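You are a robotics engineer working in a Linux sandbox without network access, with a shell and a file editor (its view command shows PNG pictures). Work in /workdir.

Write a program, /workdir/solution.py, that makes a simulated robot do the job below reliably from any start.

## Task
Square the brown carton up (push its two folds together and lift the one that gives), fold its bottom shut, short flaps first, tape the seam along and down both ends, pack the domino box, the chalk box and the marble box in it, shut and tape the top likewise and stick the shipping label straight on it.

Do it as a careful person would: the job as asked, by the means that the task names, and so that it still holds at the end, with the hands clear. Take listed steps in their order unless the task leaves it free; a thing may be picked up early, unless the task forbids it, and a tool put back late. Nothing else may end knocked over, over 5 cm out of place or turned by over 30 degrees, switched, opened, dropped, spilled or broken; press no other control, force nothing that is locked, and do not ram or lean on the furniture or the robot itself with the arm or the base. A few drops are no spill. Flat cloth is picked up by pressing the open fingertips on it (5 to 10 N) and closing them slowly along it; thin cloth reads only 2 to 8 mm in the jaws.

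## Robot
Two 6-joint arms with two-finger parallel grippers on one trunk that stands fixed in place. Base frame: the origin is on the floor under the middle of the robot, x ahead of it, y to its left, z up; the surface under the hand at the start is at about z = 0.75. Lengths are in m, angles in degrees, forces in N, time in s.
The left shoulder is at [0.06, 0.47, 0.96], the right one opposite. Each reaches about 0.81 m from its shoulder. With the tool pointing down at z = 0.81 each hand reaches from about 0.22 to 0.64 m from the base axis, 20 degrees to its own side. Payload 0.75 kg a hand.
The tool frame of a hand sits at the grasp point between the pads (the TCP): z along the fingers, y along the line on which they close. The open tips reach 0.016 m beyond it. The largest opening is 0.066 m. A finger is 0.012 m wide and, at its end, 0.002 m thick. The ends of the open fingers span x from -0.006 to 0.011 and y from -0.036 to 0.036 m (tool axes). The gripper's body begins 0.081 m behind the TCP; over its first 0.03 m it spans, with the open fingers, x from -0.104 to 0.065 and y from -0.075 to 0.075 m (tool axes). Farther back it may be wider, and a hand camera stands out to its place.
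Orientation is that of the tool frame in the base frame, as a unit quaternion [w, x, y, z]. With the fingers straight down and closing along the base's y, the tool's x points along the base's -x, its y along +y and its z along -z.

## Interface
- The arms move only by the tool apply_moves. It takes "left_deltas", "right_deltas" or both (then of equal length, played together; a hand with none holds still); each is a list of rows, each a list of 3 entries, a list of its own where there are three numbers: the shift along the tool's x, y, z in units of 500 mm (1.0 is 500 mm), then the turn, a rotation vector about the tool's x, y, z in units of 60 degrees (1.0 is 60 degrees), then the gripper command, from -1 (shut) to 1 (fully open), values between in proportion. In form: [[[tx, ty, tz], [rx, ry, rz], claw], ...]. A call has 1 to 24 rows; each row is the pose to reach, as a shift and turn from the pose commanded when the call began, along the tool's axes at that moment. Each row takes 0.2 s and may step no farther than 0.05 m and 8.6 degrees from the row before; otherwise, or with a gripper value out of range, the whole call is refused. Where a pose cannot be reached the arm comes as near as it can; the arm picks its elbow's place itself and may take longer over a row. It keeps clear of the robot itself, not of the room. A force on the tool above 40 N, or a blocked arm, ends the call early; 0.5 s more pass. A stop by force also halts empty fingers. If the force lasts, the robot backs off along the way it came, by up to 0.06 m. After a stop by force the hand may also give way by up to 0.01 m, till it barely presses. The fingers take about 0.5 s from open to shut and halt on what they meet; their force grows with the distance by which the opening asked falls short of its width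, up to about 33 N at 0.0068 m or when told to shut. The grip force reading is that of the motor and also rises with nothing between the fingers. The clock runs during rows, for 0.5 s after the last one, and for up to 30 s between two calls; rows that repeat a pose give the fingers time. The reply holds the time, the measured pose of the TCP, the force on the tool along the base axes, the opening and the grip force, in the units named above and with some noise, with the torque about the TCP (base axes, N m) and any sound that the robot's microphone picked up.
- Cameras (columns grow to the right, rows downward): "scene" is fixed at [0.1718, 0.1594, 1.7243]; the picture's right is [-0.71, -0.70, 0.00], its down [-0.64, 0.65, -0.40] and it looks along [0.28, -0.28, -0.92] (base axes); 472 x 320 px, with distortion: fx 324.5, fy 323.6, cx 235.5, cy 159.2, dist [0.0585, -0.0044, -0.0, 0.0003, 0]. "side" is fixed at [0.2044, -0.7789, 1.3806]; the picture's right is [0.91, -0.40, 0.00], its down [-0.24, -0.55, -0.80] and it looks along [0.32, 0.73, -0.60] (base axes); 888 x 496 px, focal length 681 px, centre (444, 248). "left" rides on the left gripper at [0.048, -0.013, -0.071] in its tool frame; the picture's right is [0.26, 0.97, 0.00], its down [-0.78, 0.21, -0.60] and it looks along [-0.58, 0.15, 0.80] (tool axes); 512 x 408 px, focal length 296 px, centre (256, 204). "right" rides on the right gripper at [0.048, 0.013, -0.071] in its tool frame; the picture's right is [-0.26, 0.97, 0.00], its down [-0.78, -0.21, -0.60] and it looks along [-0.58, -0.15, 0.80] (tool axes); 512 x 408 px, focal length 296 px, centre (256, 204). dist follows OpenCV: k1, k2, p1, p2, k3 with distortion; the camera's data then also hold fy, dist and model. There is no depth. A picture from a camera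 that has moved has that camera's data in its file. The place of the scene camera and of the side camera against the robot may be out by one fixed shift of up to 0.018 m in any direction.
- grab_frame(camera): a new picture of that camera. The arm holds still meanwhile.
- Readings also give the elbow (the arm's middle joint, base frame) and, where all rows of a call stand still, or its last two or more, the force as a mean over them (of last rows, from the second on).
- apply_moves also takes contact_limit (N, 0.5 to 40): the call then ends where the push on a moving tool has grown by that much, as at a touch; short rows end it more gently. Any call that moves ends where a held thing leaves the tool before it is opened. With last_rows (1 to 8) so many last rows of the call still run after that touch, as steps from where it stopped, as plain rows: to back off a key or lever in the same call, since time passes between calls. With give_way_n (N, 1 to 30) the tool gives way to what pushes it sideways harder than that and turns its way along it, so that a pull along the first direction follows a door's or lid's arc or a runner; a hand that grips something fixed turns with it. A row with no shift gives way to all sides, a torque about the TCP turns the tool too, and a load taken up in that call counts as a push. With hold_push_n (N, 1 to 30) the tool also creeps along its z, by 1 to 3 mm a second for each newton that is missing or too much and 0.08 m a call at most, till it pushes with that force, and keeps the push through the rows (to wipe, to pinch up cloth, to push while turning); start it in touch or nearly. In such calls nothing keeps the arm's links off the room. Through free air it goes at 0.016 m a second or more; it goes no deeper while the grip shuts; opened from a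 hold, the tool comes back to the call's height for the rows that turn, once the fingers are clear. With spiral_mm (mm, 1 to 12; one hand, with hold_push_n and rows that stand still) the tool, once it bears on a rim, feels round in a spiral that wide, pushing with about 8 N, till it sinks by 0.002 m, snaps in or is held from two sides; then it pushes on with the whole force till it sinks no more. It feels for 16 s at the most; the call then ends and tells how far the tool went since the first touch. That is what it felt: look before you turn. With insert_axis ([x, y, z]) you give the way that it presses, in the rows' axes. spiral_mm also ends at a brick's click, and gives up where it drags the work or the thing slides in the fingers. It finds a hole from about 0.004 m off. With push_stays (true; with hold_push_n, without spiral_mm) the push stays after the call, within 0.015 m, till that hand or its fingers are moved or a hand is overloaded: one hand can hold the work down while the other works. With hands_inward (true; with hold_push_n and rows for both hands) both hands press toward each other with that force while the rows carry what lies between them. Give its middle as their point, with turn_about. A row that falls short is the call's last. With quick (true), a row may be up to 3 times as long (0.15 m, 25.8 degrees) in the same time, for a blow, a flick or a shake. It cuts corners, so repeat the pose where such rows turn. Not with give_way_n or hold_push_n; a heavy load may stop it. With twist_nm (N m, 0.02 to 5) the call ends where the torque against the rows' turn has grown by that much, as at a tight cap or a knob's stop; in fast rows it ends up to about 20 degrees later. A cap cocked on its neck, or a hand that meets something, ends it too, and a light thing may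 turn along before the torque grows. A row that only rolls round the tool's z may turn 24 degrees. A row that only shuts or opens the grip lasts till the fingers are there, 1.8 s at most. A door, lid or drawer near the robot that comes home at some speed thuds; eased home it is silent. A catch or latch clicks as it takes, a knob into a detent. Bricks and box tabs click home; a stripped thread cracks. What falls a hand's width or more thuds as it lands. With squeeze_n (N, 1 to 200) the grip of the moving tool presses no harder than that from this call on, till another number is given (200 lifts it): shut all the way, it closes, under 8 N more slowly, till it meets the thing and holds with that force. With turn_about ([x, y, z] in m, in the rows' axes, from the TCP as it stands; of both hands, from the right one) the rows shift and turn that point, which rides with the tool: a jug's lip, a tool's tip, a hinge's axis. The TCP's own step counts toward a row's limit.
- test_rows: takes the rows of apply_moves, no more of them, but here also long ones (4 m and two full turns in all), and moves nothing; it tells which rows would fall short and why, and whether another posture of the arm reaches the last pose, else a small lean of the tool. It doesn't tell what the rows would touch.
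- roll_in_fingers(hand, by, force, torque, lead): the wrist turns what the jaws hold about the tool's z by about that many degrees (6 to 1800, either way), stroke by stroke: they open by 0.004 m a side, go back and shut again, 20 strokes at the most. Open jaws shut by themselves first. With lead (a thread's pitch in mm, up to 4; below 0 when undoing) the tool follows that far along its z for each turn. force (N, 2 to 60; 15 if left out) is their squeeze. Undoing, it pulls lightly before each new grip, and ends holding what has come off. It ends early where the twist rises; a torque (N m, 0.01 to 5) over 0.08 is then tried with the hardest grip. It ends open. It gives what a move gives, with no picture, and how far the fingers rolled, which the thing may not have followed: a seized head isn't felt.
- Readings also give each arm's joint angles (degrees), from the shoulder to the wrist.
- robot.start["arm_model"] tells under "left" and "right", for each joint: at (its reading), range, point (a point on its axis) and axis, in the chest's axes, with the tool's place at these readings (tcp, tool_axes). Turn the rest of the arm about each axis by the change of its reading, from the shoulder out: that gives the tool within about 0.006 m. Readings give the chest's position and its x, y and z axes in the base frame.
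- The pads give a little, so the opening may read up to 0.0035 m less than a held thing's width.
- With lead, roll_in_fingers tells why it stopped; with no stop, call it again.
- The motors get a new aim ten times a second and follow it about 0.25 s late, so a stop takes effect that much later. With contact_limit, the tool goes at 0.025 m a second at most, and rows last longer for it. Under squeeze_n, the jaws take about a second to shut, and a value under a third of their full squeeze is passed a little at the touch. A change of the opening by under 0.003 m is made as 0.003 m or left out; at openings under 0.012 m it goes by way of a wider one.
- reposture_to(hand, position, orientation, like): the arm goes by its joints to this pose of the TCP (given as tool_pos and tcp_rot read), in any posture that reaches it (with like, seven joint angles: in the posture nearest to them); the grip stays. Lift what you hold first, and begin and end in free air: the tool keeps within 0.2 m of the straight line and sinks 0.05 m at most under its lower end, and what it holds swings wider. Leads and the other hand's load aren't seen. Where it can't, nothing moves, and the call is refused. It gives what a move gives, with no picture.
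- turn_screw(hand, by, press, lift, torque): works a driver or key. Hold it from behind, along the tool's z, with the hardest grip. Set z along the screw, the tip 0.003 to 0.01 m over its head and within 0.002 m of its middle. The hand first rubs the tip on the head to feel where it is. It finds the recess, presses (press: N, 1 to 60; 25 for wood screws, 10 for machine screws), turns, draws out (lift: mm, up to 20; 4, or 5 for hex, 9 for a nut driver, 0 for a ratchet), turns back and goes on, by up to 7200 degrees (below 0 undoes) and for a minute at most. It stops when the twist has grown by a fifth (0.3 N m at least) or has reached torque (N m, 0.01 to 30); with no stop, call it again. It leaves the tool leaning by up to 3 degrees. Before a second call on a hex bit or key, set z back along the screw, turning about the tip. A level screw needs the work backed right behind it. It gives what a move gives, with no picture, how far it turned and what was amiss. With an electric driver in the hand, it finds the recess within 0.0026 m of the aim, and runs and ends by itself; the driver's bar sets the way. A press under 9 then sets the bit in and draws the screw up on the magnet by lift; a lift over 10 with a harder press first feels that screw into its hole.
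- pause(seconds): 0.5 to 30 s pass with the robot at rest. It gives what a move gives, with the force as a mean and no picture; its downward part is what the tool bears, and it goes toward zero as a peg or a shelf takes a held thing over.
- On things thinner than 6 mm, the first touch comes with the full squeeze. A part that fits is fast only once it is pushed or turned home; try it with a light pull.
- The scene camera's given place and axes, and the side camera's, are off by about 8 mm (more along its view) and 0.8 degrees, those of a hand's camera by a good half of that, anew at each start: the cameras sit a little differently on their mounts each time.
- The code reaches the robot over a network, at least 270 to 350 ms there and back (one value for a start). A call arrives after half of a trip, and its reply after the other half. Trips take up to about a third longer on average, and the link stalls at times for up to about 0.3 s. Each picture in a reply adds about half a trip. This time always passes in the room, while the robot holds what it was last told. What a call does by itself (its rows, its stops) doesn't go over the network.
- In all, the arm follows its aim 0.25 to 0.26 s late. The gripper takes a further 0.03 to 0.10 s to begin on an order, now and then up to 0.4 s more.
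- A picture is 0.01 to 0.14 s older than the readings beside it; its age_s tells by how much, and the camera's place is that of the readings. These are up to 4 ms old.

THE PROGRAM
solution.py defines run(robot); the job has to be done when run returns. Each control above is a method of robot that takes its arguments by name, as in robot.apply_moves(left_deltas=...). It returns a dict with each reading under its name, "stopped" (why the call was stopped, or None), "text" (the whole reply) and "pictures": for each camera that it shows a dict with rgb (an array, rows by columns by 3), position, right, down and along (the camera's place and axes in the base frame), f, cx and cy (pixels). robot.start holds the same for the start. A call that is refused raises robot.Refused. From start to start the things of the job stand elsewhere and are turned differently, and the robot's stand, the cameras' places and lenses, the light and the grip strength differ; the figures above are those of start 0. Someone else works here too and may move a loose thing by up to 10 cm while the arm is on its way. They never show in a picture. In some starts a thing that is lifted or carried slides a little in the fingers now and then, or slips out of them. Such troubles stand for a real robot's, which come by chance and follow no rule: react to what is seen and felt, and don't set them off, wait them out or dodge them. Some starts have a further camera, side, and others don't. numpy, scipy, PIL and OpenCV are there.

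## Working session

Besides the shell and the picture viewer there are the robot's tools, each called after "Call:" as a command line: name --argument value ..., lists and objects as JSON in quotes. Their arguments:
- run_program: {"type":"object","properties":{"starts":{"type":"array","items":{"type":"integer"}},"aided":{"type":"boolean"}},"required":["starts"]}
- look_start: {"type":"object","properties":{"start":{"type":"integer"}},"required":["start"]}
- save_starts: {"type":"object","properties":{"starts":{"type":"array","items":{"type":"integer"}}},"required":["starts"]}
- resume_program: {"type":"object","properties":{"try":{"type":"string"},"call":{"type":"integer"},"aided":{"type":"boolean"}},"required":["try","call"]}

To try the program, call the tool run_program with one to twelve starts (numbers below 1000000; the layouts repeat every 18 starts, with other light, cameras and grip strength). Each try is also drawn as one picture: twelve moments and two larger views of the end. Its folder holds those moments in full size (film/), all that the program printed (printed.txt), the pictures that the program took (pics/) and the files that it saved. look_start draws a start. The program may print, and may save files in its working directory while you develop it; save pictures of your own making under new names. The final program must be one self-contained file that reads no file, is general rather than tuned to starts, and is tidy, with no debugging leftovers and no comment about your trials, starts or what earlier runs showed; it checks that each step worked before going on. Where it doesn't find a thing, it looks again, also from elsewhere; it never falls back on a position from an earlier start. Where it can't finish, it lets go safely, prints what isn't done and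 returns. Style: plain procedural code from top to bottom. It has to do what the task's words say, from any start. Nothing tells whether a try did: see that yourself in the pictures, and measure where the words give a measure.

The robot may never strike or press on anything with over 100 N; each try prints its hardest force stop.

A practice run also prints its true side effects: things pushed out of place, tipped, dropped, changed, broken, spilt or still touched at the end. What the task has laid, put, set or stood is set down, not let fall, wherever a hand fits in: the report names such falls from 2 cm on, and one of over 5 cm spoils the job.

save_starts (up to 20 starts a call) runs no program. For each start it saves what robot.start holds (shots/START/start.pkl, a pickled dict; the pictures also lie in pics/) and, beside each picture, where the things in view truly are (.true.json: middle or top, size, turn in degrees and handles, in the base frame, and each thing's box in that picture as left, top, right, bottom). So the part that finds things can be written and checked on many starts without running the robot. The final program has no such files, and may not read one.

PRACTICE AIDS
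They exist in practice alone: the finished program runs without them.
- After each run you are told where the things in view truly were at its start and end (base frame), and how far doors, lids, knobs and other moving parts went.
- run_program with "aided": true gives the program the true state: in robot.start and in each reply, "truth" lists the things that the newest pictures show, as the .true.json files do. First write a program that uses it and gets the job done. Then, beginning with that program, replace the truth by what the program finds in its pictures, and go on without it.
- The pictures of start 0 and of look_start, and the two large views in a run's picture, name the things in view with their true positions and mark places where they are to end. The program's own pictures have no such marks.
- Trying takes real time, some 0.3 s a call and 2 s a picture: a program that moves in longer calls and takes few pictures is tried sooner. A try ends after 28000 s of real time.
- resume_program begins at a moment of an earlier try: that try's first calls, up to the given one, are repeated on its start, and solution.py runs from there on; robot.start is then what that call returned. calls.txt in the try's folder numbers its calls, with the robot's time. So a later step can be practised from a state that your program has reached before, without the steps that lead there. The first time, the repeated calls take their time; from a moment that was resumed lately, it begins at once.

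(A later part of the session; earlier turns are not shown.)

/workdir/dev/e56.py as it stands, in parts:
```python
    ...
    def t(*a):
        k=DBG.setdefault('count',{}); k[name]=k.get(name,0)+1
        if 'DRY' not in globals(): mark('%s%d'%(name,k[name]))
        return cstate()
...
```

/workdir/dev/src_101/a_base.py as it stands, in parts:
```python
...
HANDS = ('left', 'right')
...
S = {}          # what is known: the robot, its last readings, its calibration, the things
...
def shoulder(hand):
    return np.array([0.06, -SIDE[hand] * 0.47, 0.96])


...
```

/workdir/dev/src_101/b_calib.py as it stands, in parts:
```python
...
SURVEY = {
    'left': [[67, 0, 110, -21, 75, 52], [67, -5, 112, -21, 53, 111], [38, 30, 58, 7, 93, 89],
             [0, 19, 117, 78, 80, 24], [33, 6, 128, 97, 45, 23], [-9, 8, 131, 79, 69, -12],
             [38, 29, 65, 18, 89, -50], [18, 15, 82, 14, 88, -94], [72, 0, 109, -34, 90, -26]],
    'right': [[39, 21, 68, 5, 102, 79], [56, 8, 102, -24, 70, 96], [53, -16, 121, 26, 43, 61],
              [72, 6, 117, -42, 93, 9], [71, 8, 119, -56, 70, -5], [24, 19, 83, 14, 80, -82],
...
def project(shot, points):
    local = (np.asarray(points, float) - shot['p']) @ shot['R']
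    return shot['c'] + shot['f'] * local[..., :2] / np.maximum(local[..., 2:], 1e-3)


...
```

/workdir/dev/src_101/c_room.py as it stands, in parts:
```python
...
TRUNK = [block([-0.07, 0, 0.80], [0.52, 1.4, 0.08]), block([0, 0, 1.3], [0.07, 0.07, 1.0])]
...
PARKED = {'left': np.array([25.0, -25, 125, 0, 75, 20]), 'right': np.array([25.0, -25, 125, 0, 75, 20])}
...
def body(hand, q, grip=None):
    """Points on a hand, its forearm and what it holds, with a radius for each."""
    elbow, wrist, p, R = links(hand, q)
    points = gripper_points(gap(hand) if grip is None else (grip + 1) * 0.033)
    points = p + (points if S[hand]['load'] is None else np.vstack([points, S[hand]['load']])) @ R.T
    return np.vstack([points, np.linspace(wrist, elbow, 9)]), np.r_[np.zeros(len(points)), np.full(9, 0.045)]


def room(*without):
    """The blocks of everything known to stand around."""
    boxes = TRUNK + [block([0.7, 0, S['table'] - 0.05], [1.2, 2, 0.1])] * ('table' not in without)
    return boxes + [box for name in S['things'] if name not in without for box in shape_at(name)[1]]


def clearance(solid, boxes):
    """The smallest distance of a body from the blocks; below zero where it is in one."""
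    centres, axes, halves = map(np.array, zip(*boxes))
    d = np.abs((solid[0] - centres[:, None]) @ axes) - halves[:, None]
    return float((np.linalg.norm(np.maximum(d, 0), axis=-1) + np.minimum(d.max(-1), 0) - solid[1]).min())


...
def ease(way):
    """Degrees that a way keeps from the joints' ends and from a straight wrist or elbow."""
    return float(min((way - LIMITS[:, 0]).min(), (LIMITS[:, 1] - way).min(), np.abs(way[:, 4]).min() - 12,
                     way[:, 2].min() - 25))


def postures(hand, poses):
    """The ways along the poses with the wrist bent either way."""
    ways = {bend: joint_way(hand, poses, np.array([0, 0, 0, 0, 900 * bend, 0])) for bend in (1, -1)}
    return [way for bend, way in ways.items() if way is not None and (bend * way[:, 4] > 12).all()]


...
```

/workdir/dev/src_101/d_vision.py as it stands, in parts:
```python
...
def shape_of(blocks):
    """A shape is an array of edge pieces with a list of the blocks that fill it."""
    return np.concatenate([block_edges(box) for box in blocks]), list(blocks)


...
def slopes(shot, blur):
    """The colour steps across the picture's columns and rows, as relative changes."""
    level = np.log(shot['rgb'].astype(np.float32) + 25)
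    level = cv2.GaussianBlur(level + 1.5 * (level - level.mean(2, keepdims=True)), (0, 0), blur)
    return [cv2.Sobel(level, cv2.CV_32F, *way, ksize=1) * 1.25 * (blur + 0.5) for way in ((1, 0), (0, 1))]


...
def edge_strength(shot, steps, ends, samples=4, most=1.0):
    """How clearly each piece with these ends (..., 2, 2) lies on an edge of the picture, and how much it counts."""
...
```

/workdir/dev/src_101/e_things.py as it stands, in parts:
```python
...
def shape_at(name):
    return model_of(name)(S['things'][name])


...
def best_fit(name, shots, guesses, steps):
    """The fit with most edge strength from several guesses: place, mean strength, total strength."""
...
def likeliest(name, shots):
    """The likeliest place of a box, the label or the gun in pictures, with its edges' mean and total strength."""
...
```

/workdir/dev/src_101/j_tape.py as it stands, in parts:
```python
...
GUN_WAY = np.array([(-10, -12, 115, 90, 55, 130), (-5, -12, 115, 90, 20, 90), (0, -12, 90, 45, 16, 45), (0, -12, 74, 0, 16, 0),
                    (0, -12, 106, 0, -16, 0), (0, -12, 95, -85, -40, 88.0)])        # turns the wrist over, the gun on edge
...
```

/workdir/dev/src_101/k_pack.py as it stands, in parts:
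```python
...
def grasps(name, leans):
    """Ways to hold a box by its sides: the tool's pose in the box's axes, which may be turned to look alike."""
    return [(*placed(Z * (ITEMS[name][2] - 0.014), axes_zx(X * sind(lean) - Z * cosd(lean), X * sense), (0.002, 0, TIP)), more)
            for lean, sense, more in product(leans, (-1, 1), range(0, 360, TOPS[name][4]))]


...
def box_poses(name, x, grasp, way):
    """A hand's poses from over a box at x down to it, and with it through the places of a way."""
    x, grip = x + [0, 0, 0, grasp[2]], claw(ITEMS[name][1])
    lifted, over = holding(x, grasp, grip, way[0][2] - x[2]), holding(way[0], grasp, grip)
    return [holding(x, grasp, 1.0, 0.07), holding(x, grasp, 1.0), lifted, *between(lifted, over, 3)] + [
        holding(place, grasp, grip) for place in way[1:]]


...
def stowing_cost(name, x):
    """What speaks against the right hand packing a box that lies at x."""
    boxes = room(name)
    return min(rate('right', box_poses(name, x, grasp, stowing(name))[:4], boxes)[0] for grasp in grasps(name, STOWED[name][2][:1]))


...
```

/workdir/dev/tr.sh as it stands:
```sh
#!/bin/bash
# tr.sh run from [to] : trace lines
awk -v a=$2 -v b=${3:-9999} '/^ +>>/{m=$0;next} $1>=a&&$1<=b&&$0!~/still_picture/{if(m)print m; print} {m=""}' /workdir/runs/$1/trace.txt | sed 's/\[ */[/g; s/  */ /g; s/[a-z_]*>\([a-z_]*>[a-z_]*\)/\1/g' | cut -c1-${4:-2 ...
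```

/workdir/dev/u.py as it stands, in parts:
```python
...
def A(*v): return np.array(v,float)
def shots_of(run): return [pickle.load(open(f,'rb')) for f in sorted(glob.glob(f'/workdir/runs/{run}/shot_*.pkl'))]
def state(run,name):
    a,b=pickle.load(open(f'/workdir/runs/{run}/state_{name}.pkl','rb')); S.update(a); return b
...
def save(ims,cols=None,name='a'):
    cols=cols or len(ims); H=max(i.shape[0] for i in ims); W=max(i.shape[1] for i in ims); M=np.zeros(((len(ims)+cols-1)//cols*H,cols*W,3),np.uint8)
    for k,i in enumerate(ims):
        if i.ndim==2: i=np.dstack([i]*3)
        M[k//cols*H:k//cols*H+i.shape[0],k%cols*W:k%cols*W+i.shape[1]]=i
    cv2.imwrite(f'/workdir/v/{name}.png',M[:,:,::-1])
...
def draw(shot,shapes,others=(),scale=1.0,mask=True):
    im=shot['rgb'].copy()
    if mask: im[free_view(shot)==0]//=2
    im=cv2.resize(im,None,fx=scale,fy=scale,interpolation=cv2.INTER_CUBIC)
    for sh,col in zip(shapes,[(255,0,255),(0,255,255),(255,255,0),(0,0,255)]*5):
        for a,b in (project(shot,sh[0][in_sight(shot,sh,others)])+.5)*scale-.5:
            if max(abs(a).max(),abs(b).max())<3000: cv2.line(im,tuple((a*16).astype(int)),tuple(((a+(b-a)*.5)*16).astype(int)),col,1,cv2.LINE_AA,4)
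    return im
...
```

View /workdir/v/a.png

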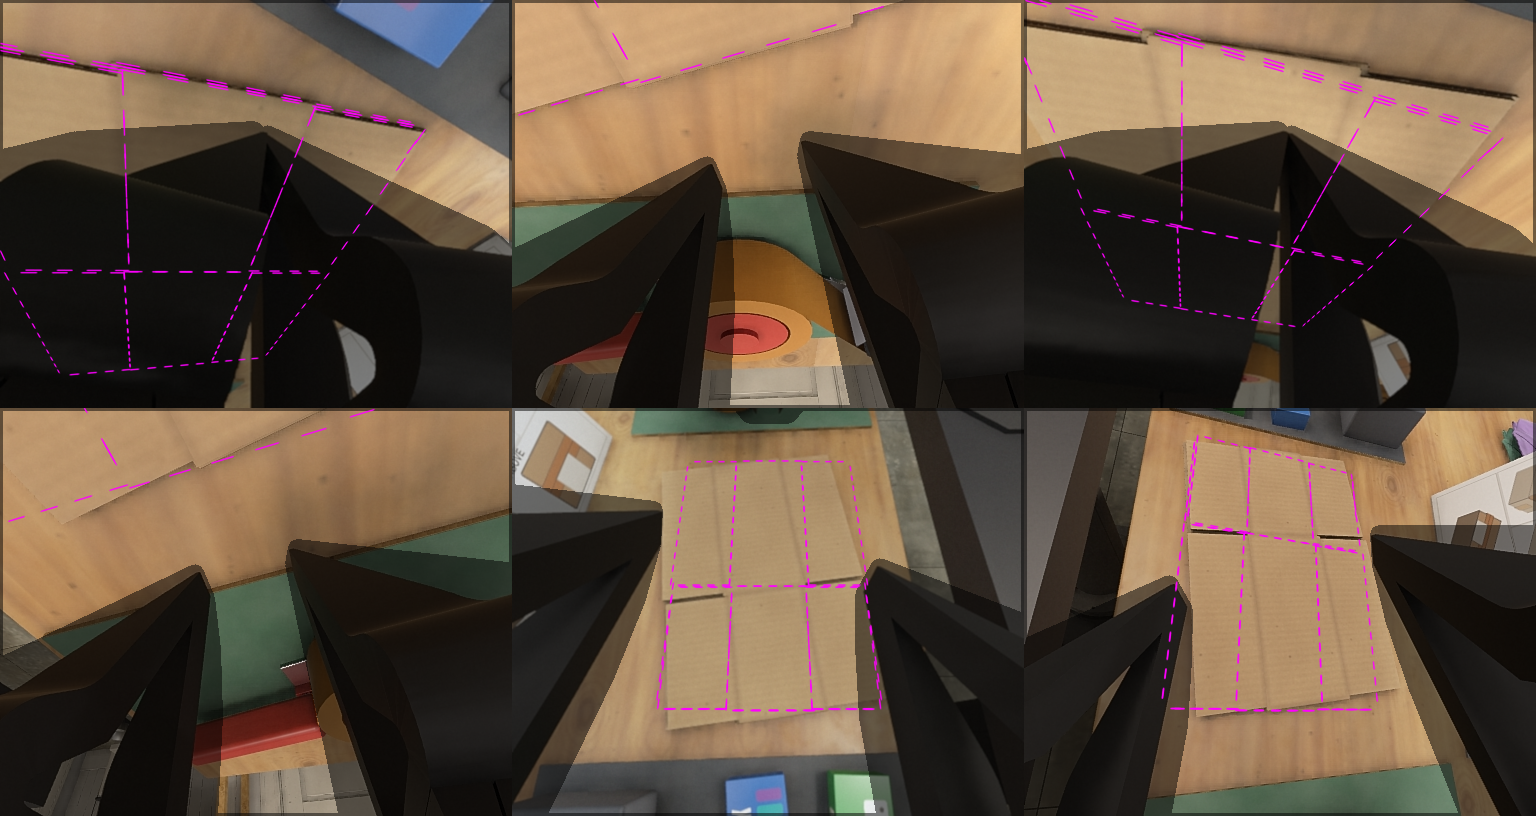

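```bash
cd /workdir; grep -h -r --include=trace.txt "meet" runs | sed 's/.*\(left\|right\) hand out/\1/' | cut -c1-260 | sort | uniq | head -30; cat > dev/q31.py <<'E'
exec(open('/workdir/dev/u.py').read())
state('101_start49','failed')
q=A(30,-19,145,-2,71,-31)
pts,r=body('right',q,1.0); d=np.hypot(*(pts-shoulder('right'))[:,:2].T)-r
for k in np.argsort(d)[:8]: print(pts[k],d[k],r[k])
print(clearance((pts,r),TRUNK))
for h in HANDS:
  for q in SURVEY[h]+[PARKED[h]]+list(GUN_WAY):
    pts,r=body(h,A(*q),1.0); d=np.hypot(*(pts-shoulder(h))[:,:2].T)-r; m=pts[:,2]-r<1.03
    print(h,q,round(d[m].min(),3) if m.any() else None)
E
python dev/q31.py
```

```text
right of reach, approached as far as the arm can: row 1 (row 1: the arm would meet the robot's body; short by 0.004 m and 0.0 degrees)"] [[25, -25, 125, 0, 75, 20], [94, 22, 139, -89, 82, 72]]
right of reach, approached as far as the arm can: row 1 (row 1: the arm would meet the robot's body; short by 0.004 m and 7.0 degrees)"] [[46, 29, 75, 60, 44, 88], [30, -19, 145, -3, 71, -31]]
right of reach, approached as far as the arm can: row 1 (row 1: the arm would meet the robot's body; short by 0.004 m and 8.0 degrees)"] [[46, 29, 75, 60, 44, 88], [30, -19, 145, -2, 71, -31]]
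right of reach, approached as far as the arm can: row 1 (row 1: the arm would meet the robot's body; short by 0.007 m and 2.0 degrees)"] [[33, 39, 71, 62, 80, -30], [91, 17, 158, -117, 81, -93]]
right of reach, approached as far as the arm can: row 21 (row 21: the arm would meet the robot's body; short by 0.004 m and 7.0 degrees)"] [[46, 28, 75, 60, 44, 88], [30, -19, 145, -2, 71, -31]]
right of reach, approached as far as the arm can: row 6 (row 6: the arm would meet the robot's body; short by 0.006 m and 2.0 degrees)"] [[33, 39, 71, 62, 80, -30], [91, 17, 158, -117, 81, -93]]
[ 0.0508 -0.4753  1.2411] -0.034399319482888546 0.045
[ 0.0771 -0.4601  1.2191] -0.0252625432280509 0.045
[ 0.0245 -0.4905  1.2632] -0.0040611821938280335 0.045
[ 0.1034 -0.445   1.1971] 0.005075594061009596 0.045
[ 0.1296 -0.4298  1.175 ] 0.035413731350070116 0.045
[ 0.1559 -0.4146  1.153 ] 0.06575186863913067 0.045
[ 0.1478 -0.4361  0.9828] 0.0941100499790486 0.0
[ 0.1822 -0.3995  1.1309] 0.09609000592819118 0.045
0.04354624472201214
left [67, 0, 110, -21, 75, 52] 0.265
left [67, -5, 112, -21, 53, 111] 0.319
left [38, 30, 58, 7, 93, 89] 0.448
left [0, 19, 117, 78, 80, 24] 0.266
left [33, 6, 128, 97, 45, 23] 0.235
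left [-9, 8, 131, 79, 69, -12] 0.228
left [38, 29, 65, 18, 89, -50] 0.435
left [18, 15, 82, 14, 88, -94] 0.369
left [72, 0, 109, -34, 90, -26] 0.261
left [ 25. -25. 125.   0.  75.  20.] 0.208
left [-10. -12. 115.  90.  55. 130.] None
left [ -5. -12. 115.  90.  20.  90.] None
left [  0. -12.  90.  45.  16.  45.] None
left [  0. -12.  74.   0.  16.   0.] None
left [  0. -12. 106.   0. -16.   0.] None
left [  0. -12.  95. -85. -40.  88.] None
right [39, 21, 68, 5, 102, 79] 0.388
right [56, 8, 102, -24, 70, 96] 0.313
right [53, -16, 121, 26, 43, 61] 0.315
right [72, 6, 117, -42, 93, 9] 0.225
right [71, 8, 119, -56, 70, -5] 0.278
right [24, 19, 83, 14, 80, -82] 0.378
right [37, 34, 45, 3, 115, -58] 0.485
right [-2, 26, 107, 72, 85, -4] 0.305
right [-19, -6, 133, 56, 65, 3] 0.218
right [ 25. -25. 125.   0.  75.  20.] 0.208
right [-10. -12. 115.  90.  55. 130.] None
right [ -5. -12. 115.  90.  20.  90.] None
right [  0. -12.  90.  45.  16.  45.] None
right [  0. -12.  74.   0.  16.   0.] None
right [  0. -12. 106.   0. -16.   0.] None
right [  0. -12.  95. -85. -40.  88.] None
```

```bash
cd /workdir; bash dev/tr.sh 101_start46 416 445 250; grep -n "" runs/101_start46/marks.txt | tail -5
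```

```text
416 t=940 close_top>gstand_carton>carry_carton>carry R [356 -259 907] e[3 -2 2] F[7 0 1] g2.6 | C[397 -159 802] y-22.1 up[0 90 0] th92 babo=90 bat=-32 ft=-30 lbo=90 rbo=90
417 t=941 close_top>gstand_carton>carry_carton>set_grip R [354 -258 907] e[0 0 1] F[2 0 0] g30.4 | C[397 -159 802] y-22.1 up[0 90 0] th92 babo=90 bat=-32 ft=-30 lbo=90 rbo=90
418 t=943 close_top>gstand_carton>carry_carton R [343 -283 945] e[0 0 -2] F[0 0 -6] g40.3 | C[397 -159 802] y-22.1 up[0 90 0] th92 babo=90 bat=-32 ft=-30 lbo=90 rbo=90
419 t=945 close_top>gstand_carton>see_cartonlook>travel L [321 -11 1076] e[0 2 -2] F[-2 0 -5] g65.9 | C[397 -159 802] y-22.1 up[0 90 0] th92 babo=90 bat=-32 ft=-30 lbo=90 rbo=90
422 t=948 close_top>gstand_carton>see_cartonlook>travel R [326 -303 1076] e[0 1 -1] F[-5 -1 -2] g65.9 | C[397 -159 802] y-22.1 up[0 90 0] th92 babo=90 bat=-32 fbo=90 ft=-30 lbo=90
425 t=955 close_top>gclose_end>gfold_short_flaps>approach>travel R [494 -184 969] e[-2 -1 1] F[-8 -4 -1] g65.9 | C[397 -159 802] y-22.1 up[0 90 0] th92 babo=90 bat=-32 fbo=90 ft=-30 rbo=90
426 t=960 close_top>gclose_end>gfold_short_flaps>approach>travel L [256 -82 970] e[0 1 -2] F[0 2 1] g35.8 | C[397 -159 802] y-22.2 up[0 90 0] th92 bat=-32 fbo=90 ft=-30 lbo=90 rbo=90
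427 t=962 close_top>gclose_end>g>fold_short_flaps L [289 -97 932] e[0 -1 0] F[-2 10 0] g35.8 R [496 -182 930] e[-1 1 2] F[2 1 3] g65.9 | C[397 -159 802] y-22.2 up[0 90 0] th92 bat=-32 fbo=90 ft=-30 lbo=90 rbo=90
428 t=967 close_top>gclose_end>gfold_short_flaps>sweep L [341 -116 875] e[7 0 9] F[4 -6 7] g13.4 R [431 -160 880] e[-2 -2 8] F[-5 -2 4] g65.9 | C[397 -160 802] y-22.3 up[0 90 0] th92 bat=-32 fbo=90 ft=-30 lbo=90 lt=86 rbo=90 rt=94
429 t=969 close_top>gclose_end>gfold_short_flaps>sweep L [338 -114 868] e[4 1 1] F[5 -5 6] g13.4 R [433 -161 871] e[-1 -2 -2] F[-3 -2 4] g65.9 | C[397 -160 802] y-22.3 up[0 90 0] th92 bat=-32 fbo=90 ft=-30 lbo=90 lt=96 rbo=90 rt=104
430 t=970 close_top>gclose_end>g>fold_short_flaps R [413 -149 865] e[0 -1 1] F[7 4 -1] g65.9 | C[397 -160 802] y-22.3 up[0 90 0] th92 babo=90 bat=-32 fbo=90 ft=-30 lbo=90 lt=97 rt=102
431 t=973 close_top>gclose_end>g>fold_short_flaps R [396 -146 846] e[0 -1 -2] F[7 4 1] g65.9 | C[397 -160 802] y-22.3 up[0 90 0] th92 babo=90 bat=-32 fbo=90 ft=-30 lbo=90 lt=103 rbo=90 rt=104
432 t=975 close_top>gclose_end>gfold_short_flaps>shift L [269 -89 957] e[0 0 1] F[2 -10 -1] g13.1 | C[396 -159 802] y-22.2 up[0 90 0] th92 babo=90 bat=-32 fbo=90 ft=-30 lbo=90 lt=103 rbo=90 rt=103
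433 t=977 close_top>gclose_end>gfold_long_flaps>fold_long_flapapproach>travel L [242 -145 1108] e[0 -1 -1] F[1 -10 1] g0.0 | C[396 -159 802] y-22.2 up[0 90 0] th92 babo=90 bat=-32 fbo=90 ft=-30 lbo=90 lt=102 rbo=90 rt=103
434 t=979 close_top>gclose_end>gfold_long_flaps>fold_long_flapapproach>travel>reposture | C[396 -159 802] y-22.2 up[0 90 0] th92 babo=90 bat=-32 fbo=90 ft=-30 lbo=90 lt=102 rbo=90 rt=103
435 t=982 close_top>gclose_end>gfold_long_flaps>fold_long_flapapproach>travel L [368 -27 977] e[2 -1 1] F[1 -3 3] g0.0 | C[396 -159 802] y-22.2 up[0 90 0] th92 babo=90 bat=-32 fbo=90 ft=-30 lbo=90 lt=102 rbo=90 rt=102
436 t=984 close_top>gclose_end>gfold_long_flaps>fold_long_flap>set_on L [368 -25 943] e[3 0 -1] F[0 1 3] g0.0 | C[396 -159 802] y-22.2 up[0 90 0] th92 babo=90 bat=-32 fbo=90 ft=-30 lbo=90 lt=102 rbo=90 rt=102
437 t=985 close_top>gclose_end>gfold_long_flaps>fold_long_flap>set_on L [367 -26 937] e[2 0 1] F[1 0 3] g0.0 | C[396 -159 802] y-22.2 up[0 90 0] th92 babo=90 bat=-32 fbo=90 ft=-30 lbo=90 lt=102 rbo=90 rt=102
438 t=986 close_top>gclose_end>gfold_long_flaps>fold_long_flap>set_on L [367 -26 936] e[2 -1 0] F[2 -1 5] g0.0 | C[396 -159 802] y-22.2 up[0 90 0] th92 babo=90 bat=-32 fbo=90 ft=-30 lbo=90 lt=102 rbo=90 rt=102
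439 t=991 close_top>gclose_end>gfold_long_flaps>fold_long_flap>sweep L [329 -109 941] e[-3 -3 12] F[-2 2 14] g0.0 | C[396 -159 802] y-22.2 up[0 90 0] th92 babo=90 bat=-32 fbo=90 ft=29 lbo=90 lt=101 rbo=90 rt=102
440 t=994 let_go>lift_off L [333 -106 988] e[1 1 -1] F[2 -2 -4] g0.0 | C[396 -159 802] y-22.2 up[0 90 0] th92 babo=90 bat=-32 fbo=90 ft=4 lbo=90 lt=101 rbo=90 rt=101
441 t=996 park>travel L [397 76 1184] e[1 0 -2] F[5 -5 1] g0.0 | C[396 -159 802] y-22.2 up[0 90 0] th92 babo=90 bat=-32 fbo=90 ft=4 lbo=90 lt=101 rbo=90 rt=101
442 t=998 park>travel>reposture | C[396 -159 802] y-22.2 up[0 90 0] th92 babo=90 bat=-32 fbo=90 ft=4 lbo=90 lt=101 rbo=90 rt=101
443 t=1001 park>travel L [279 367 1007] e[1 -1 1] F[5 -3 2] g0.0 | C[396 -159 802] y-22.2 up[0 90 0] th92 babo=90 bat=-32 fbo=90 ft=4 lbo=90 lt=100 rbo=90 rt=101
444 t=1004 let_go>lift_off R [396 -146 907] e[0 -1 -1] F[0 0 -5] g65.9 | C[396 -159 802] y-22.2 up[0 90 0] th92 babo=90 bat=-32 fbo=90 ft=2 lbo=90 lt=60 rt=64
445 t=1006 park>travel R [279 -369 1007] e[1 -1 1] F[4 3 2] g65.9 | C[396 -159 802] y-22.2 up[0 90 0] th92 babo=90 bat=-32 ft=2 lbo=90 lt=60 rt=64
11:turn_over1 288 t 659 cpu 50
12:pack1 406 t 917 cpu 65
13:stand_carton3 424 t 950 cpu 68
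14:fold_short_flaps2 432 t 975 cpu 68
15:failed 439 t 991 cpu 68
```

```bash
cd /workdir; bash dev/tr.sh 101_start53 296 345 200; grep drag runs/101_start53/log.txt | cut -c1-200
```

```text
298 t=682 fill>flare_flapssee_carton>look>travel R [326 -408 1081] e[1 0 -1] F[-7 0 -3] g66.0 | C[403 -265 802] y1.2 up[0 90 0] th89 babo=90 bat=-30 ft=-31 rbo=90
301 t=692 fill>gpack>hand_overpick_box>gdrag_clear>reach_formake_room>park>travel L [277 367 1006] e[-1 -1 0] F[5 -2 1] g66.0 | C[403 -265 802] y1.3 up[0 90 0] th89 bat=-30 fbo=90 ft=-31 rbo=90
302 t=698 fill>gpack>hand_overpick_box>gdrag_clear>reach_for>travel R [247 -8 851] e[2 0 1] F[-2 -6 1] g29.9 | C[403 -265 802] y1.2 up[0 90 0] th89 babo=90 bat=-30 fbo=90 lbo=90 rbo=90
305 t=701 fill>gpack>hand_overpick_box>gdrag_clear>set_on R [246 -5 809] e[1 1 0] F[0 2 2] g29.9 | C[403 -265 802] y1.2 up[0 90 0] th89 babo=90 bat=-30 fbo=90 lbo=90 rbo=90
306 t=702 fill>gpack>hand_overpick_box>gdrag_clear>set_on R [246 -5 801] e[1 1 0] F[1 0 4] g29.9 | C[403 -265 802] y1.2 up[0 90 0] th89 babo=90 bat=-30 fbo=90 lbo=90 rbo=90
307 t=704 fill>gpack>hand_overpick_box>gdrag_clear>set_on R [246 -5 801] e[0 1 0] F[1 1 8] g30.1 | C[403 -265 802] y1.2 up[0 90 0] th89 babo=90 bat=-30 fbo=90 lbo=90 rbo=90
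308 t=706 fill>gpack>hand_overpick_box>g>drag_clear R [244 -37 797] e[-1 -1 -4] F[4 7 -2] g29.9 | C[403 -265 802] y1.2 up[0 90 0] th89 babo=90 bat=-30 fbo=90 lbo=90 rbo=90
309 t=709 fill>gpack>hand_overpick_box>gdrag_clear>lift_off R [247 -36 846] e[1 0 1] F[0 -1 -6] g29.9 | C[403 -265 802] y1.2 up[0 90 0] th89 babo=90 bat=-30 fbo=90 lbo=90 rbo=90
310 t=712 fill>gpack>hand_overpick_box>gdrag_clear>findlook>travel L [252 115 1006] e[0 3 3] F[-4 4 -1] g66.0 | C[403 -265 802] y1.2 up[0 90 0] th89 babo=90 bat=-30 fbo=90 lbo=90 rbo=90
313 t=715 fill>gpack>hand_overpick_box>gdrag_clear>findcloser>look>travel L [251 139 1003] e[-1 -1 0] F[4 -5 0] g66.0 | C[403 -265 802] y1.3 up[0 90 0] th89 babo=90 bat=-30 fbo=90 lbo=90 rbo=90
316 t=719 fill>gpack>hand_overpick_box>gdrag_clear>findcloser>look>travel L [250 126 956] e[-2 -1 1] F[1 0 3] g66.0 | C[403 -265 802] y1.3 up[0 90 0] th89 babo=90 bat=-30 fbo=90 lbo=90 rbo=90
319 t=728 fill>gpack>hand_overpick_box>gdrag_clear>reach_formake_room>park>travel L [279 368 1005] e[1 0 -1] F[4 -3 1] g66.0 | C[403 -265 802] y1.3 up[0 90 0] th89 babo=90 bat=-30 fbo=90 lbo=90 rbo=90
320 t=729 fill>gpack>hand_overpick_box>gdrag_clear>reach_for>travel R [246 -11 846] e[1 -2 -2] F[-3 -6 1] g29.9 | C[403 -265 802] y1.3 up[0 90 0] th89 babo=90 bat=-30 fbo=90 lbo=90 rbo=90
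323 t=733 fill>gpack>hand_overpick_box>gdrag_clear>set_on R [245 -6 807] e[1 0 1] F[0 0 3] g29.9 | C[403 -265 802] y1.3 up[0 90 0] th89 babo=90 bat=-30 fbo=90 lbo=90 rbo=90
324 t=734 fill>gpack>hand_overpick_box>gdrag_clear>set_on R [245 -4 801] e[1 1 2] F[0 1 4] g29.9 | C[403 -265 802] y1.3 up[0 90 0] th89 babo=90 bat=-30 fbo=90 lbo=90 rbo=90
325 t=736 fill>gpack>hand_overpick_box>gdrag_clear>set_on R [245 -4 800] e[1 1 2] F[1 2 13] g29.9 | C[403 -265 802] y1.3 up[0 90 0] th89 babo=90 bat=-30 fbo=90 lbo=90 rbo=90
326 t=738 fill>gpack>hand_overpick_box>g>drag_clear R [245 -37 795] e[0 -1 -4] F[3 8 -4] g29.9 | C[403 -265 802] y1.3 up[0 90 0] th89 babo=90 bat=-30 fbo=90 lbo=90 rbo=90
327 t=740 fill>gpack>hand_overpick_box>gdrag_clear>lift_off R [245 -36 843] e[1 -1 -1] F[-1 -2 -4] g29.9 | C[403 -265 802] y1.3 up[0 90 0] th89 babo=90 bat=-30 fbo=90 lbo=90 rbo=90
328 t=743 fill>gpack>hand_overpick_box>gdrag_clear>findlook>travel L [249 115 1003] e[-2 2 2] F[-4 6 -1] g66.0 | C[403 -265 802] y1.3 up[0 90 0] th89 babo=90 bat=-30 fbo=90 lbo=90 rbo=90
331 t=747 fill>gpack>hand_overpick_box>gdrag_clear>findcloser>look>travel L [252 139 1001] e[0 0 -1] F[4 -4 0] g66.0 | C[403 -265 802] y1.3 up[0 90 0] th89 babo=90 bat=-30 fbo=90 lbo=90 rbo=90
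334 t=750 fill>gpack>hand_overpick_box>gdrag_clear>findcloser>look>travel L [251 125 956] e[0 0 2] F[0 -1 2] g66.0 | C[403 -265 802] y1.3 up[0 90 0] th89 babo=90 bat=-30 fbo=90 lbo=90 rbo=90
337 t=759 fill>gpack>hand_overpick_box>gdrag_clear>reach_formake_room>park>travel L [278 368 1005] e[0 0 -1] F[4 -3 1] g66.0 | C[403 -265 802] y1.3 up[0 90 0] th89 babo=90 bat=-30 fbo=90 lbo=90 rbo=90
338 t=760 fill>gpack>hand_overpick_box>gdrag_clear>reach_for>travel R [245 -14 847] e[0 -3 -1] F[-4 -8 1] g29.9 | C[403 -265 802] y1.3 up[0 90 0] th89 babo=90 bat=-30 fbo=90 lbo=90 rbo=90
341 t=764 fill>gpack>hand_overpick_box>gdrag_clear>set_on R [245 -7 807] e[0 0 0] F[1 1 2] g29.9 | C[403 -265 802] y1.3 up[0 90 0] th89 babo=90 bat=-30 fbo=90 lbo=90 rbo=90
342 t=765 fill>gpack>hand_overpick_box>gdrag_clear>set_on R [245 -6 801] e[0 1 2] F[0 -2 5] g29.9 | C[403 -265 802] y1.3 up[0 90 0] th89 babo=90 bat=-30 fbo=90 lbo=90 rbo=90
343 t=766 fill>gpack>hand_overpick_box>gdrag_clear>set_on R [244 -6 800] e[0 1 2] F[1 0 10] g30.1 | C[403 -265 802] y1.3 up[0 90 0] th89 babo=90 bat=-30 fbo=90 lbo=90 rbo=90
344 t=769 fill>gpack>hand_overpick_box>g>drag_clear R [243 -39 795] e[-2 -2 -4] F[3 8 -4] g29.9 | C[403 -265 802] y1.3 up[0 90 0] th89 babo=90 bat=-30 fbo=90 lbo=90 rbo=90
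345 t=771 fill>gpack>hand_overpick_box>gdrag_clear>lift_off R [245 -38 843] e[0 -1 0] F[0 -1 -5] g29.9 | C[403 -265 802] y1.3 up[0 90 0] th89 babo=90 bat=-30 fbo=90 lbo=90 rbo=90
318 drag_clear (array([ 0.2472,  0.0666,  0.753 , 90.5763]), [0.254, 0.067, 0.773])
336 drag_clear (array([ 0.2465,  0.0649,  0.7527, 90.6331]), [0.253, 0.066, 0.773])
354 drag_clear (array([ 0.2468,  0.0629,  0.7527, 90.5414]), [0.253, 0.064, 0.773])
371 drag_clear (array([ 0.2466,  0.0616,  0.7527, 90.7943]), [0.253, 0.062, 0.773])
389 drag_clear (array([ 0.2464,  0.0597,  0.7529, 90.4252]), [0.253, 0.06, 0.773])
407 drag_clear (array([ 0.2464,  0.0579,  0.7529, 90.4185]), [0.253, 0.058, 0.773])
425 drag_clear (array([ 0.2462,  0.0558,  0.753 , 90.5608]), [0.253, 0.057, 0.773])
442 drag_clear (array([ 0.2462,  0.0538,  0.7525, 90.6836]), [0.253, 0.055, 0.773])
459 drag_clear (array([ 0.246 ,  0.0534,  0.7527, 90.6696]), [0.253, 0.054, 0.773])
```

```bash
cd /workdir; cat > dev/q32.py <<'E'
exec(open('/workdir/dev/u.py').read())
D=state('101_start53','turn_over1'); s=[s for s in shots_of('101_start53') if s['n']==304][0]; S['things']=dict(s['things'])
for k,v in S['things'].items(): print(k,np.round(v[:4],3))
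name='domino box'; x=S['things'][name]
print('stow',stowing_cost(name,x))
boxes=room(name)
for hand in HANDS:
  for lean in (0,14,28):
    for g in grasps(name,[lean]):
        poses=box_poses(name,x,g,[x+A(0,0,.115,0)])[:3]
        ws=postures(hand,poses)
        print(hand,lean,g[2],np.round(g[1][:,0],1),[(round(ease(w)),[round(clearance(body(hand,q,t[2]),boxes),3) for q,t in zip(w,poses)]) for w in ws])
E
python dev/q32.py; grep -h "fold_long_flap>sweep" runs/10[01]_start*/trace.txt runs/09*_start*/trace.txt | grep " L " | sed 's/.*e\[\([^]]*\)\] F\[\([^]]*\)\].* \(f[tb]o*=[-0-9]*\) .*/\1|\2|\3/' | awk '{printf "%s; ",$0}' | sed 's/  */ /g' | cut -c1-2500
```

```text
domino box [ 0.247  0.068  0.755 90.642]
chalk box [ 0.338  0.048  0.756 97.283]
marble box [ 0.337  0.158  0.756 10.9  ]
label [0.461 0.081 0.756 3.948]
stand [ 0.613 -0.257  0.75   0.449]
carton [ 0.396 -0.264  0.801  1.278]
gun [  0.39   -0.559   0.755 370.993]
stow inf
left 0 0 [-1. -0.  0.] [(19, [0.023, -0.001, 0.059])]
left 0 180 [-1. -0.  0.] [(37, [0.023, -0.001, 0.059])]
left 0 0 [1. 0. 0.] [(37, [0.023, -0.001, 0.059])]
left 0 180 [1. 0. 0.] [(19, [0.023, -0.001, 0.059])]
left 14 0 [-1.   0.  -0.2] [(14, [0.023, -0.001, 0.057])]
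left 14 180 [-1.   0.  -0.2] [(20, [0.022, -0.001, 0.057])]
left 14 0 [1.  0.  0.2] [(29, [0.023, -0.001, 0.058])]
left 14 180 [1.  0.  0.2] [(20, [0.022, -0.001, 0.058])]
left 28 0 [-0.9  0.  -0.5] [(13, [0.022, -0.005, 0.056])]
left 28 180 [-0.9  0.  -0.5] [(6, [0.022, -0.006, 0.056])]
left 28 0 [0.9 0.  0.5] [(19, [0.022, -0.005, 0.057])]
left 28 180 [0.9 0.  0.5] [(6, [0.021, -0.007, 0.057]), (6, [0.021, -0.007, 0.057])]
right 0 0 [-1. -0.  0.] [(13, [0.023, -0.001, 0.059])]
right 0 180 [-1. -0.  0.] [(14, [0.023, -0.001, 0.059])]
right 0 0 [1. 0. 0.] [(14, [0.023, -0.001, 0.059])]
right 0 180 [1. 0. 0.] [(13, [0.023, -0.001, 0.059])]
right 14 0 [-1.   0.  -0.2] [(24, [0.023, -0.001, 0.057])]
right 14 180 [-1.   0.  -0.2] []
right 14 0 [1.  0.  0.2] [(19, [0.023, -0.001, 0.058])]
right 14 180 [1.  0.  0.2] []
right 28 0 [-0.9  0.  -0.5] [(16, [0.022, -0.005, 0.056])]
right 28 180 [-0.9  0.  -0.5] []
right 28 0 [0.9 0.  0.5] [(16, [0.022, -0.005, 0.057]), (11, [0.022, -0.005, 0.057])]
right 28 180 [0.9 0.  0.5] []
135 t=316 g>close_bottom>g>close_end>g>fold_long_flaps>fold_long_flap>sweep L [322 -99 998] e[ 1 1 -3] F[-1 6 7] g0.0 | C[ 382 -154 876] y-23.4 up[ 0 -90 0] th87 babo=42 lbo=98 rbo=105; 2 1 -1|-1 5 8|ft=-31; 149 t=337 g>close_bottom>g>close_end>g>fold_long_flaps>fold_long_flap>sweep L [ 323 -101 1002] e[2 1 0] F[-1 4 9] g0.0 | C[ 386 -155 876] y-22.8 up[ 0 -90 0] th88 babo=41 lbo=102 rbo=100; 0 -1 -1|-1 4 10|ft=-32; 2 0 3|-1 4 9|fbo=40; -3 -3 12|-2 2 14|ft=29; 146 t=320 g>close_bottom>g>close_end>g>fold_long_flaps>fold_long_flap>sweep L [ 318 -105 1001] e[2 0 0] F[0 4 9] g0.0 | C[ 383 -154 876] y-22.2 up[ 0 -90 0] th89 babo=41 lbo=101 rbo=101; 0 -2 -2|-2 3 9|ft=-32; 148 t=324 g>close_bottom>g>close_end>g>fold_long_flaps>fold_long_flap>sweep L [ 327 -107 1001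] e[3 1 1] F[-1 5 8] g0.0 | C[ 397 -161 876] y-22.8 up[ 0 -90 0] th88 babo=39 lbo=101 rbo=101; 1 0 1|-2 8 10|ft=2; 2 0 1|-2 4 9|ft=-31; 3 0 2|0 4 8|fbo=41; 3 1 0|0 3 8|ft=43; 148 t=323 g>close_bottom>g>close_end>g>fold_long_flaps>fold_long_flap>sweep L [ 319 -103 1000] e[ 2 0 -1] F[-2 5 8] g0.0 | C[ 378 -159 876] y-22.8 up[ 0 -90 0] th88 babo=41 lbo=101 rbo=102; 1 0 1|-1 3 9|ft=-32; 136 t=320 g>close_bottom>g>close_end>g>fold_long_flaps>fold_long_flap>sweep L [ 324 -104 999] e[0 0 0] F[-2 5 9] g0.0 | C[ 391 -150 876] y-21.3 up[ 0 -90 0] th89 babo=44 lbo=104 rbo=102; 2 0 0|-1 5 9|ft=-32; 162 t=346 g>close_bottom>g>close_end>g>fold_long_flaps>fold_long_flap>sweep L [ 342 -97 1000] e[ 2 1 -1] F[-2 5 8] g0.0 | C[ 413 -153 876] y-22.9 up[ 0 -90 0] th89 babo=41 lbo=104 rbo=104; 0 0 -1|-2 5 9|ft=-31; 1 1 -2|-1 4 8|fbo=42; 1 0 -2|0 4 9|ft=42; 2 1 0|-2 5 8|fbo=39; 2 0 -1|-2 5 9|ft=41; 147 t=319 g>close_bottom>g>close_end>g>fold_long_flaps>fold_long_flap>sweep L [ 324 -105 997] e[ 0 -1 -1] F[-1 5 9] g0.0 | C[ 387 -158 876] y-24.1 up[ 0 -90 0] th88 babo=42 lbo=103 rbo=104; 145 t=311 g>close_bottom>g>close_end>g>fold_long_flaps>fold_long_flap>sweep L [ 320 -104 997] e[ 1 0 -1] F[0 4 8] g0.0 | C[ 383 -157 877] y-22.2 up[ 0 -90 0] th88 babo=42 lbo=101 rbo=103; 134 t=307 g>close_bottom>g>close_end>g>fold_long_flaps>fold_long_flap>sweep L [ 323 -103 1000] e[ 1 0 -1] F[0 5 8] g0.0 | C[ 390 -157 877] y-23.4 up[ 0 -90 0] th88 babo=41 lbo=100 rbo=101; 1 0 -1|-1 4 8|ft=-32; 135 t=315 g>close_bottom>g>close_end>g>fold_long_flaps>fold_long_flap>sweep L [ 317 -106 998] e[ 1 -1 -1] F[0 5 8] g0.0 | C[ 385 -158 876] y-22.9 up[ 0 -90 0] th88 babo=42 lbo=101 rbo=101; 1 0 0|-1 4 9|ft=-32; 0 -1 -3|-2 6 6|ft=2; 0 0 -1|-2 5 8|ft=-31; 2
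```

```bash
cd /workdir; cat > dev/q33.py <<'E'
exec(open('/workdir/dev/u.py').read())
state('101_start53','turn_over1'); ims=[]
for s in shots_of('101_start53'):
    if s['n'] in (304,312,315,318):
        S['things']=s['things']; ims.append(draw(s,[shape_at('domino box'),shape_of(TRUNK[:1])],mask=False))
save(ims,2)
E
python dev/q33.py
```

```text
(no output)
```

View /workdir/v/a.png

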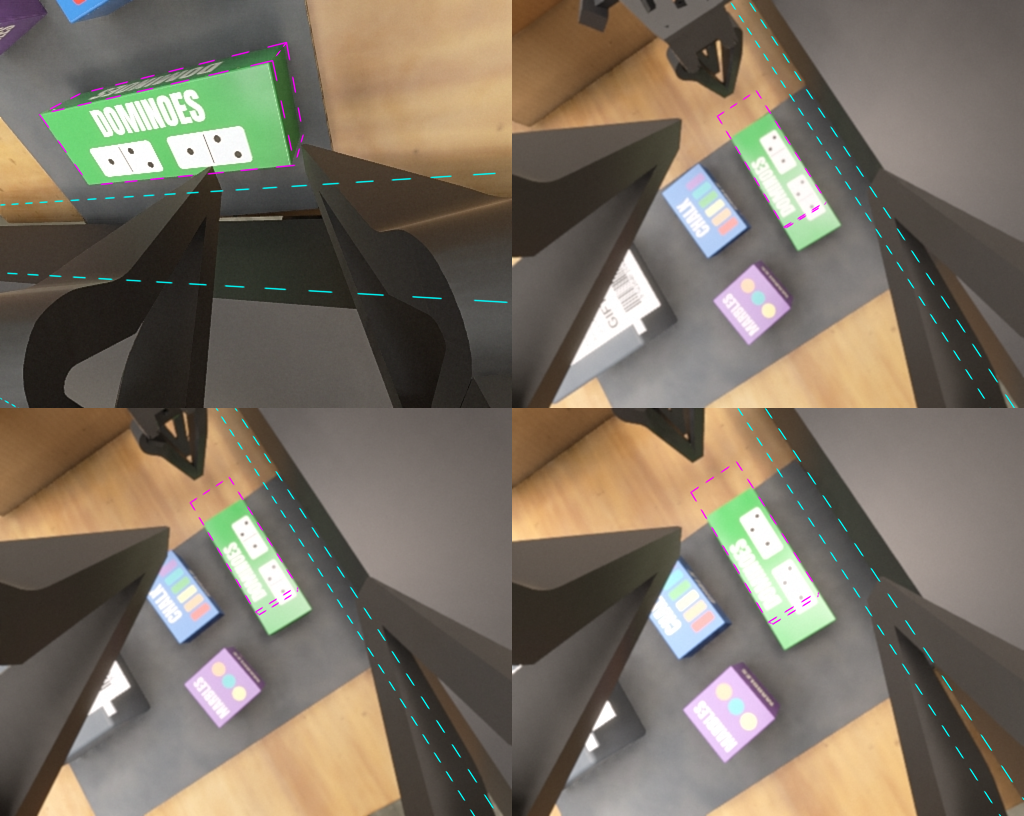

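```bash
cd /workdir; cat > dev/q34.py <<'E'
exec(open('/workdir/dev/u.py').read())
for run in ('101_start53','101_start44','101_start46','101_start49','101_start55','101_start59'):
    state(run,'survey1'); sh=shots_of(run)
    ys=np.arange(-.45,.3,.02); best=[]
    xs=np.arange(.12,.21,.002); zs=np.arange(.78,.88,.002); M=np.zeros((len(xs),len(zs)))
    n=0
    for s in sh[18:]:
        if s['p'][0]<.2: continue
        e=np.array([[[[ [x,y,z],[x,y+.02,z]] for y in ys] for z in zs] for x in xs]) if n==0 else e
        n+=1
        front=((e[20,20,:,0]-s['p'])@s['R'][:,2]>.05)
        px=project(s,e[20,20,:,0]); ins=front&(px[:,0]>0)&(px[:,0]<512)&(px[:,1]>0)&(px[:,1]<408)
        if ins.sum()<5: continue
        st,seen=edge_strength(s,slopes(s,1.6),project(s,e[:,:,ins]).astype(np.float32),2,.3); M+=st.sum(-1)
    k=np.unravel_index(np.argmax(M),M.shape); T=[s['truth'] for s in sh if s['truth'] and 'chalk box' in s['truth']][0]
    print(run,xs[k[0]].round(3),zs[k[1]].round(3),'frame offset',np.round(S['things']['chalk box'][:2]-T['chalk box']['centre'][:2],3),round(S['table'],3))
E
python dev/q34.py
```

```text
101_start53 0.17 0.834 frame offset [-0.007 -0.   ] 0.75
101_start44 0.178 0.834 frame offset [-0.003  0.   ] 0.751
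101_start46 0.178 0.828 frame offset [ 0.007 -0.002] 0.754
101_start49 0.186 0.802 frame offset [-0.003  0.004] 0.752
101_start55 0.208 0.782 frame offset [ 0.001 -0.004] 0.749
101_start59 0.17 0.836 frame offset [-0.011  0.004] 0.753
```

```bash
cd /workdir; ls runs/101_start59/shot* | tail -22 | sed 's/.*shot_//; s/.pkl//' | tr '\n' ' '; bash dev/tr.sh 101_start59 578 600 150; cat > dev/q35.py <<'E'
exec(open('/workdir/dev/u.py').read())
state('101_start59','failed'); sh=[s for s in shots_of('101_start59') if s['n']>578]
x=S['things']['label']; print(x)
for s in sh[:8]:
    f=best_fit('label',[s],[x],np.r_[0.001,0.001,0,0.4]); print(s['n'],s['hand'],np.round(f[0],3),np.round(f[1:],2),'|',[np.round(v,3) for v in likeliest('label',[s])if v is not None])
save([draw(s,[shape_at('label')]) for s in sh[:6]],3)
E
python dev/q35.py
```

```text
515 519 531 538 576 580 583 586 589 593 596 599 602 605 608 611 614 617 620 623 626 629 578 t=1295 close_top>gclose_end>tape_seamg>tapedsee_carton>look>travel R [419 -345 1067] e[-1 -1 -1] F[6 -1 -2] g65.8 | C[418 -175 802] y-28.8 up[0 90
581 t=1303 close_top>gclose_end>tape_seamg>tapedlook>travel L [213 -56 953] e[0 1 0] F[-1 9 -1] g66.0 | C[418 -175 802] y-28.8 up[0 90 0] th90 babo=90
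584 t=1309 close_top>gclose_end>tape_seamg>tapedlook>travel R [570 -344 937] e[1 -1 0] F[-6 1 2] g65.8 | C[418 -175 802] y-28.8 up[0 90 0] th90 bat=90
587 t=1314 stick_label>take_labelreach_for>travel L [542 84 884] e[-1 -1 0] F[1 -2 1] g35.0 | C[418 -175 802] y-28.8 up[0 90 0] th90 babo=90 bat=90 ft
590 t=1322 stick_label>take_labelreach_for>gstill_there>findlook>travel L [567 119 1013] e[2 12 -57] F[-1 0 -4] g66.0 | C[418 -175 802] y-28.8 up[0 90
591 t=1324 stick_label>take_labelreach_for>gstill_there>findlook>travel L [565 108 1071] e[-1 1 1] F[0 0 -2] g66.0 | C[418 -175 802] y-28.8 up[0 90 0]
594 t=1329 stick_label>take_labelreach_for>gstill_there>findlook>travel L [501 325 1033] e[1 0 1] F[10 -2 2] g66.0 | C[418 -175 802] y-28.8 up[0 90 0]
597 t=1334 stick_label>take_labelreach_for>gstill_there>findlook>travel L [451 151 1026] e[1 1 0] F[2 0 3] g66.0 | C[418 -175 802] y-28.8 up[0 90 0] t
600 t=1339 stick_label>take_labelreach_for>gstill_there>findlook>travel L [538 164 1024] e[-1 -2 -2] F[-8 4 -1] g66.0 | C[418 -175 802] y-28.8 up[0 90
[0.635  0.0978 0.7632 6.7583]
580 right [0.635 0.098 0.763 6.758] [0. 0.] | [array([  0.704,  -0.21 ,   0.764, 274.322]), np.float64(1.127), np.float64(28.864)]
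583 left [0.635 0.098 0.763 6.758] [0. 0.] | [array([  0.599,  -0.329,   0.764, 310.618]), np.float64(1.193), np.float64(27.061)]
586 right [0.635 0.098 0.763 6.758] [0. 0.] | [array([  0.561,  -0.334,   0.765, 242.846]), np.float64(0.479), np.float64(10.053)]
589 left [0.626 0.1   0.763 6.294] [ 1.75 33.09] | [array([0.656, 0.098, 0.76 , 6.419]), np.float64(1.998), np.float64(47.215)]
593 left [0.635 0.097 0.763 6.745] [ 2.24 79.99] | [array([ 0.654,  0.315,  0.771, 89.861]), np.float64(0.833), np.float64(26.031)]
596 left [0.635 0.098 0.763 6.758] [0. 0.] | [array([  0.277,   0.267,   0.763, 293.512]), np.float64(1.308), np.float64(25.554)]
599 left [0.634 0.097 0.763 4.808] [ 0.94 11.32] | [array([  0.286,  -0.024,   0.766, 357.731]), np.float64(0.925), np.float64(29.253)]
602 left [0.634 0.097 0.763 6.403] [ 2.15 62.33] | [array([ 0.78 ,  0.023,  0.762, 94.2  ]), np.float64(0.673), np.float64(16.238)]
```

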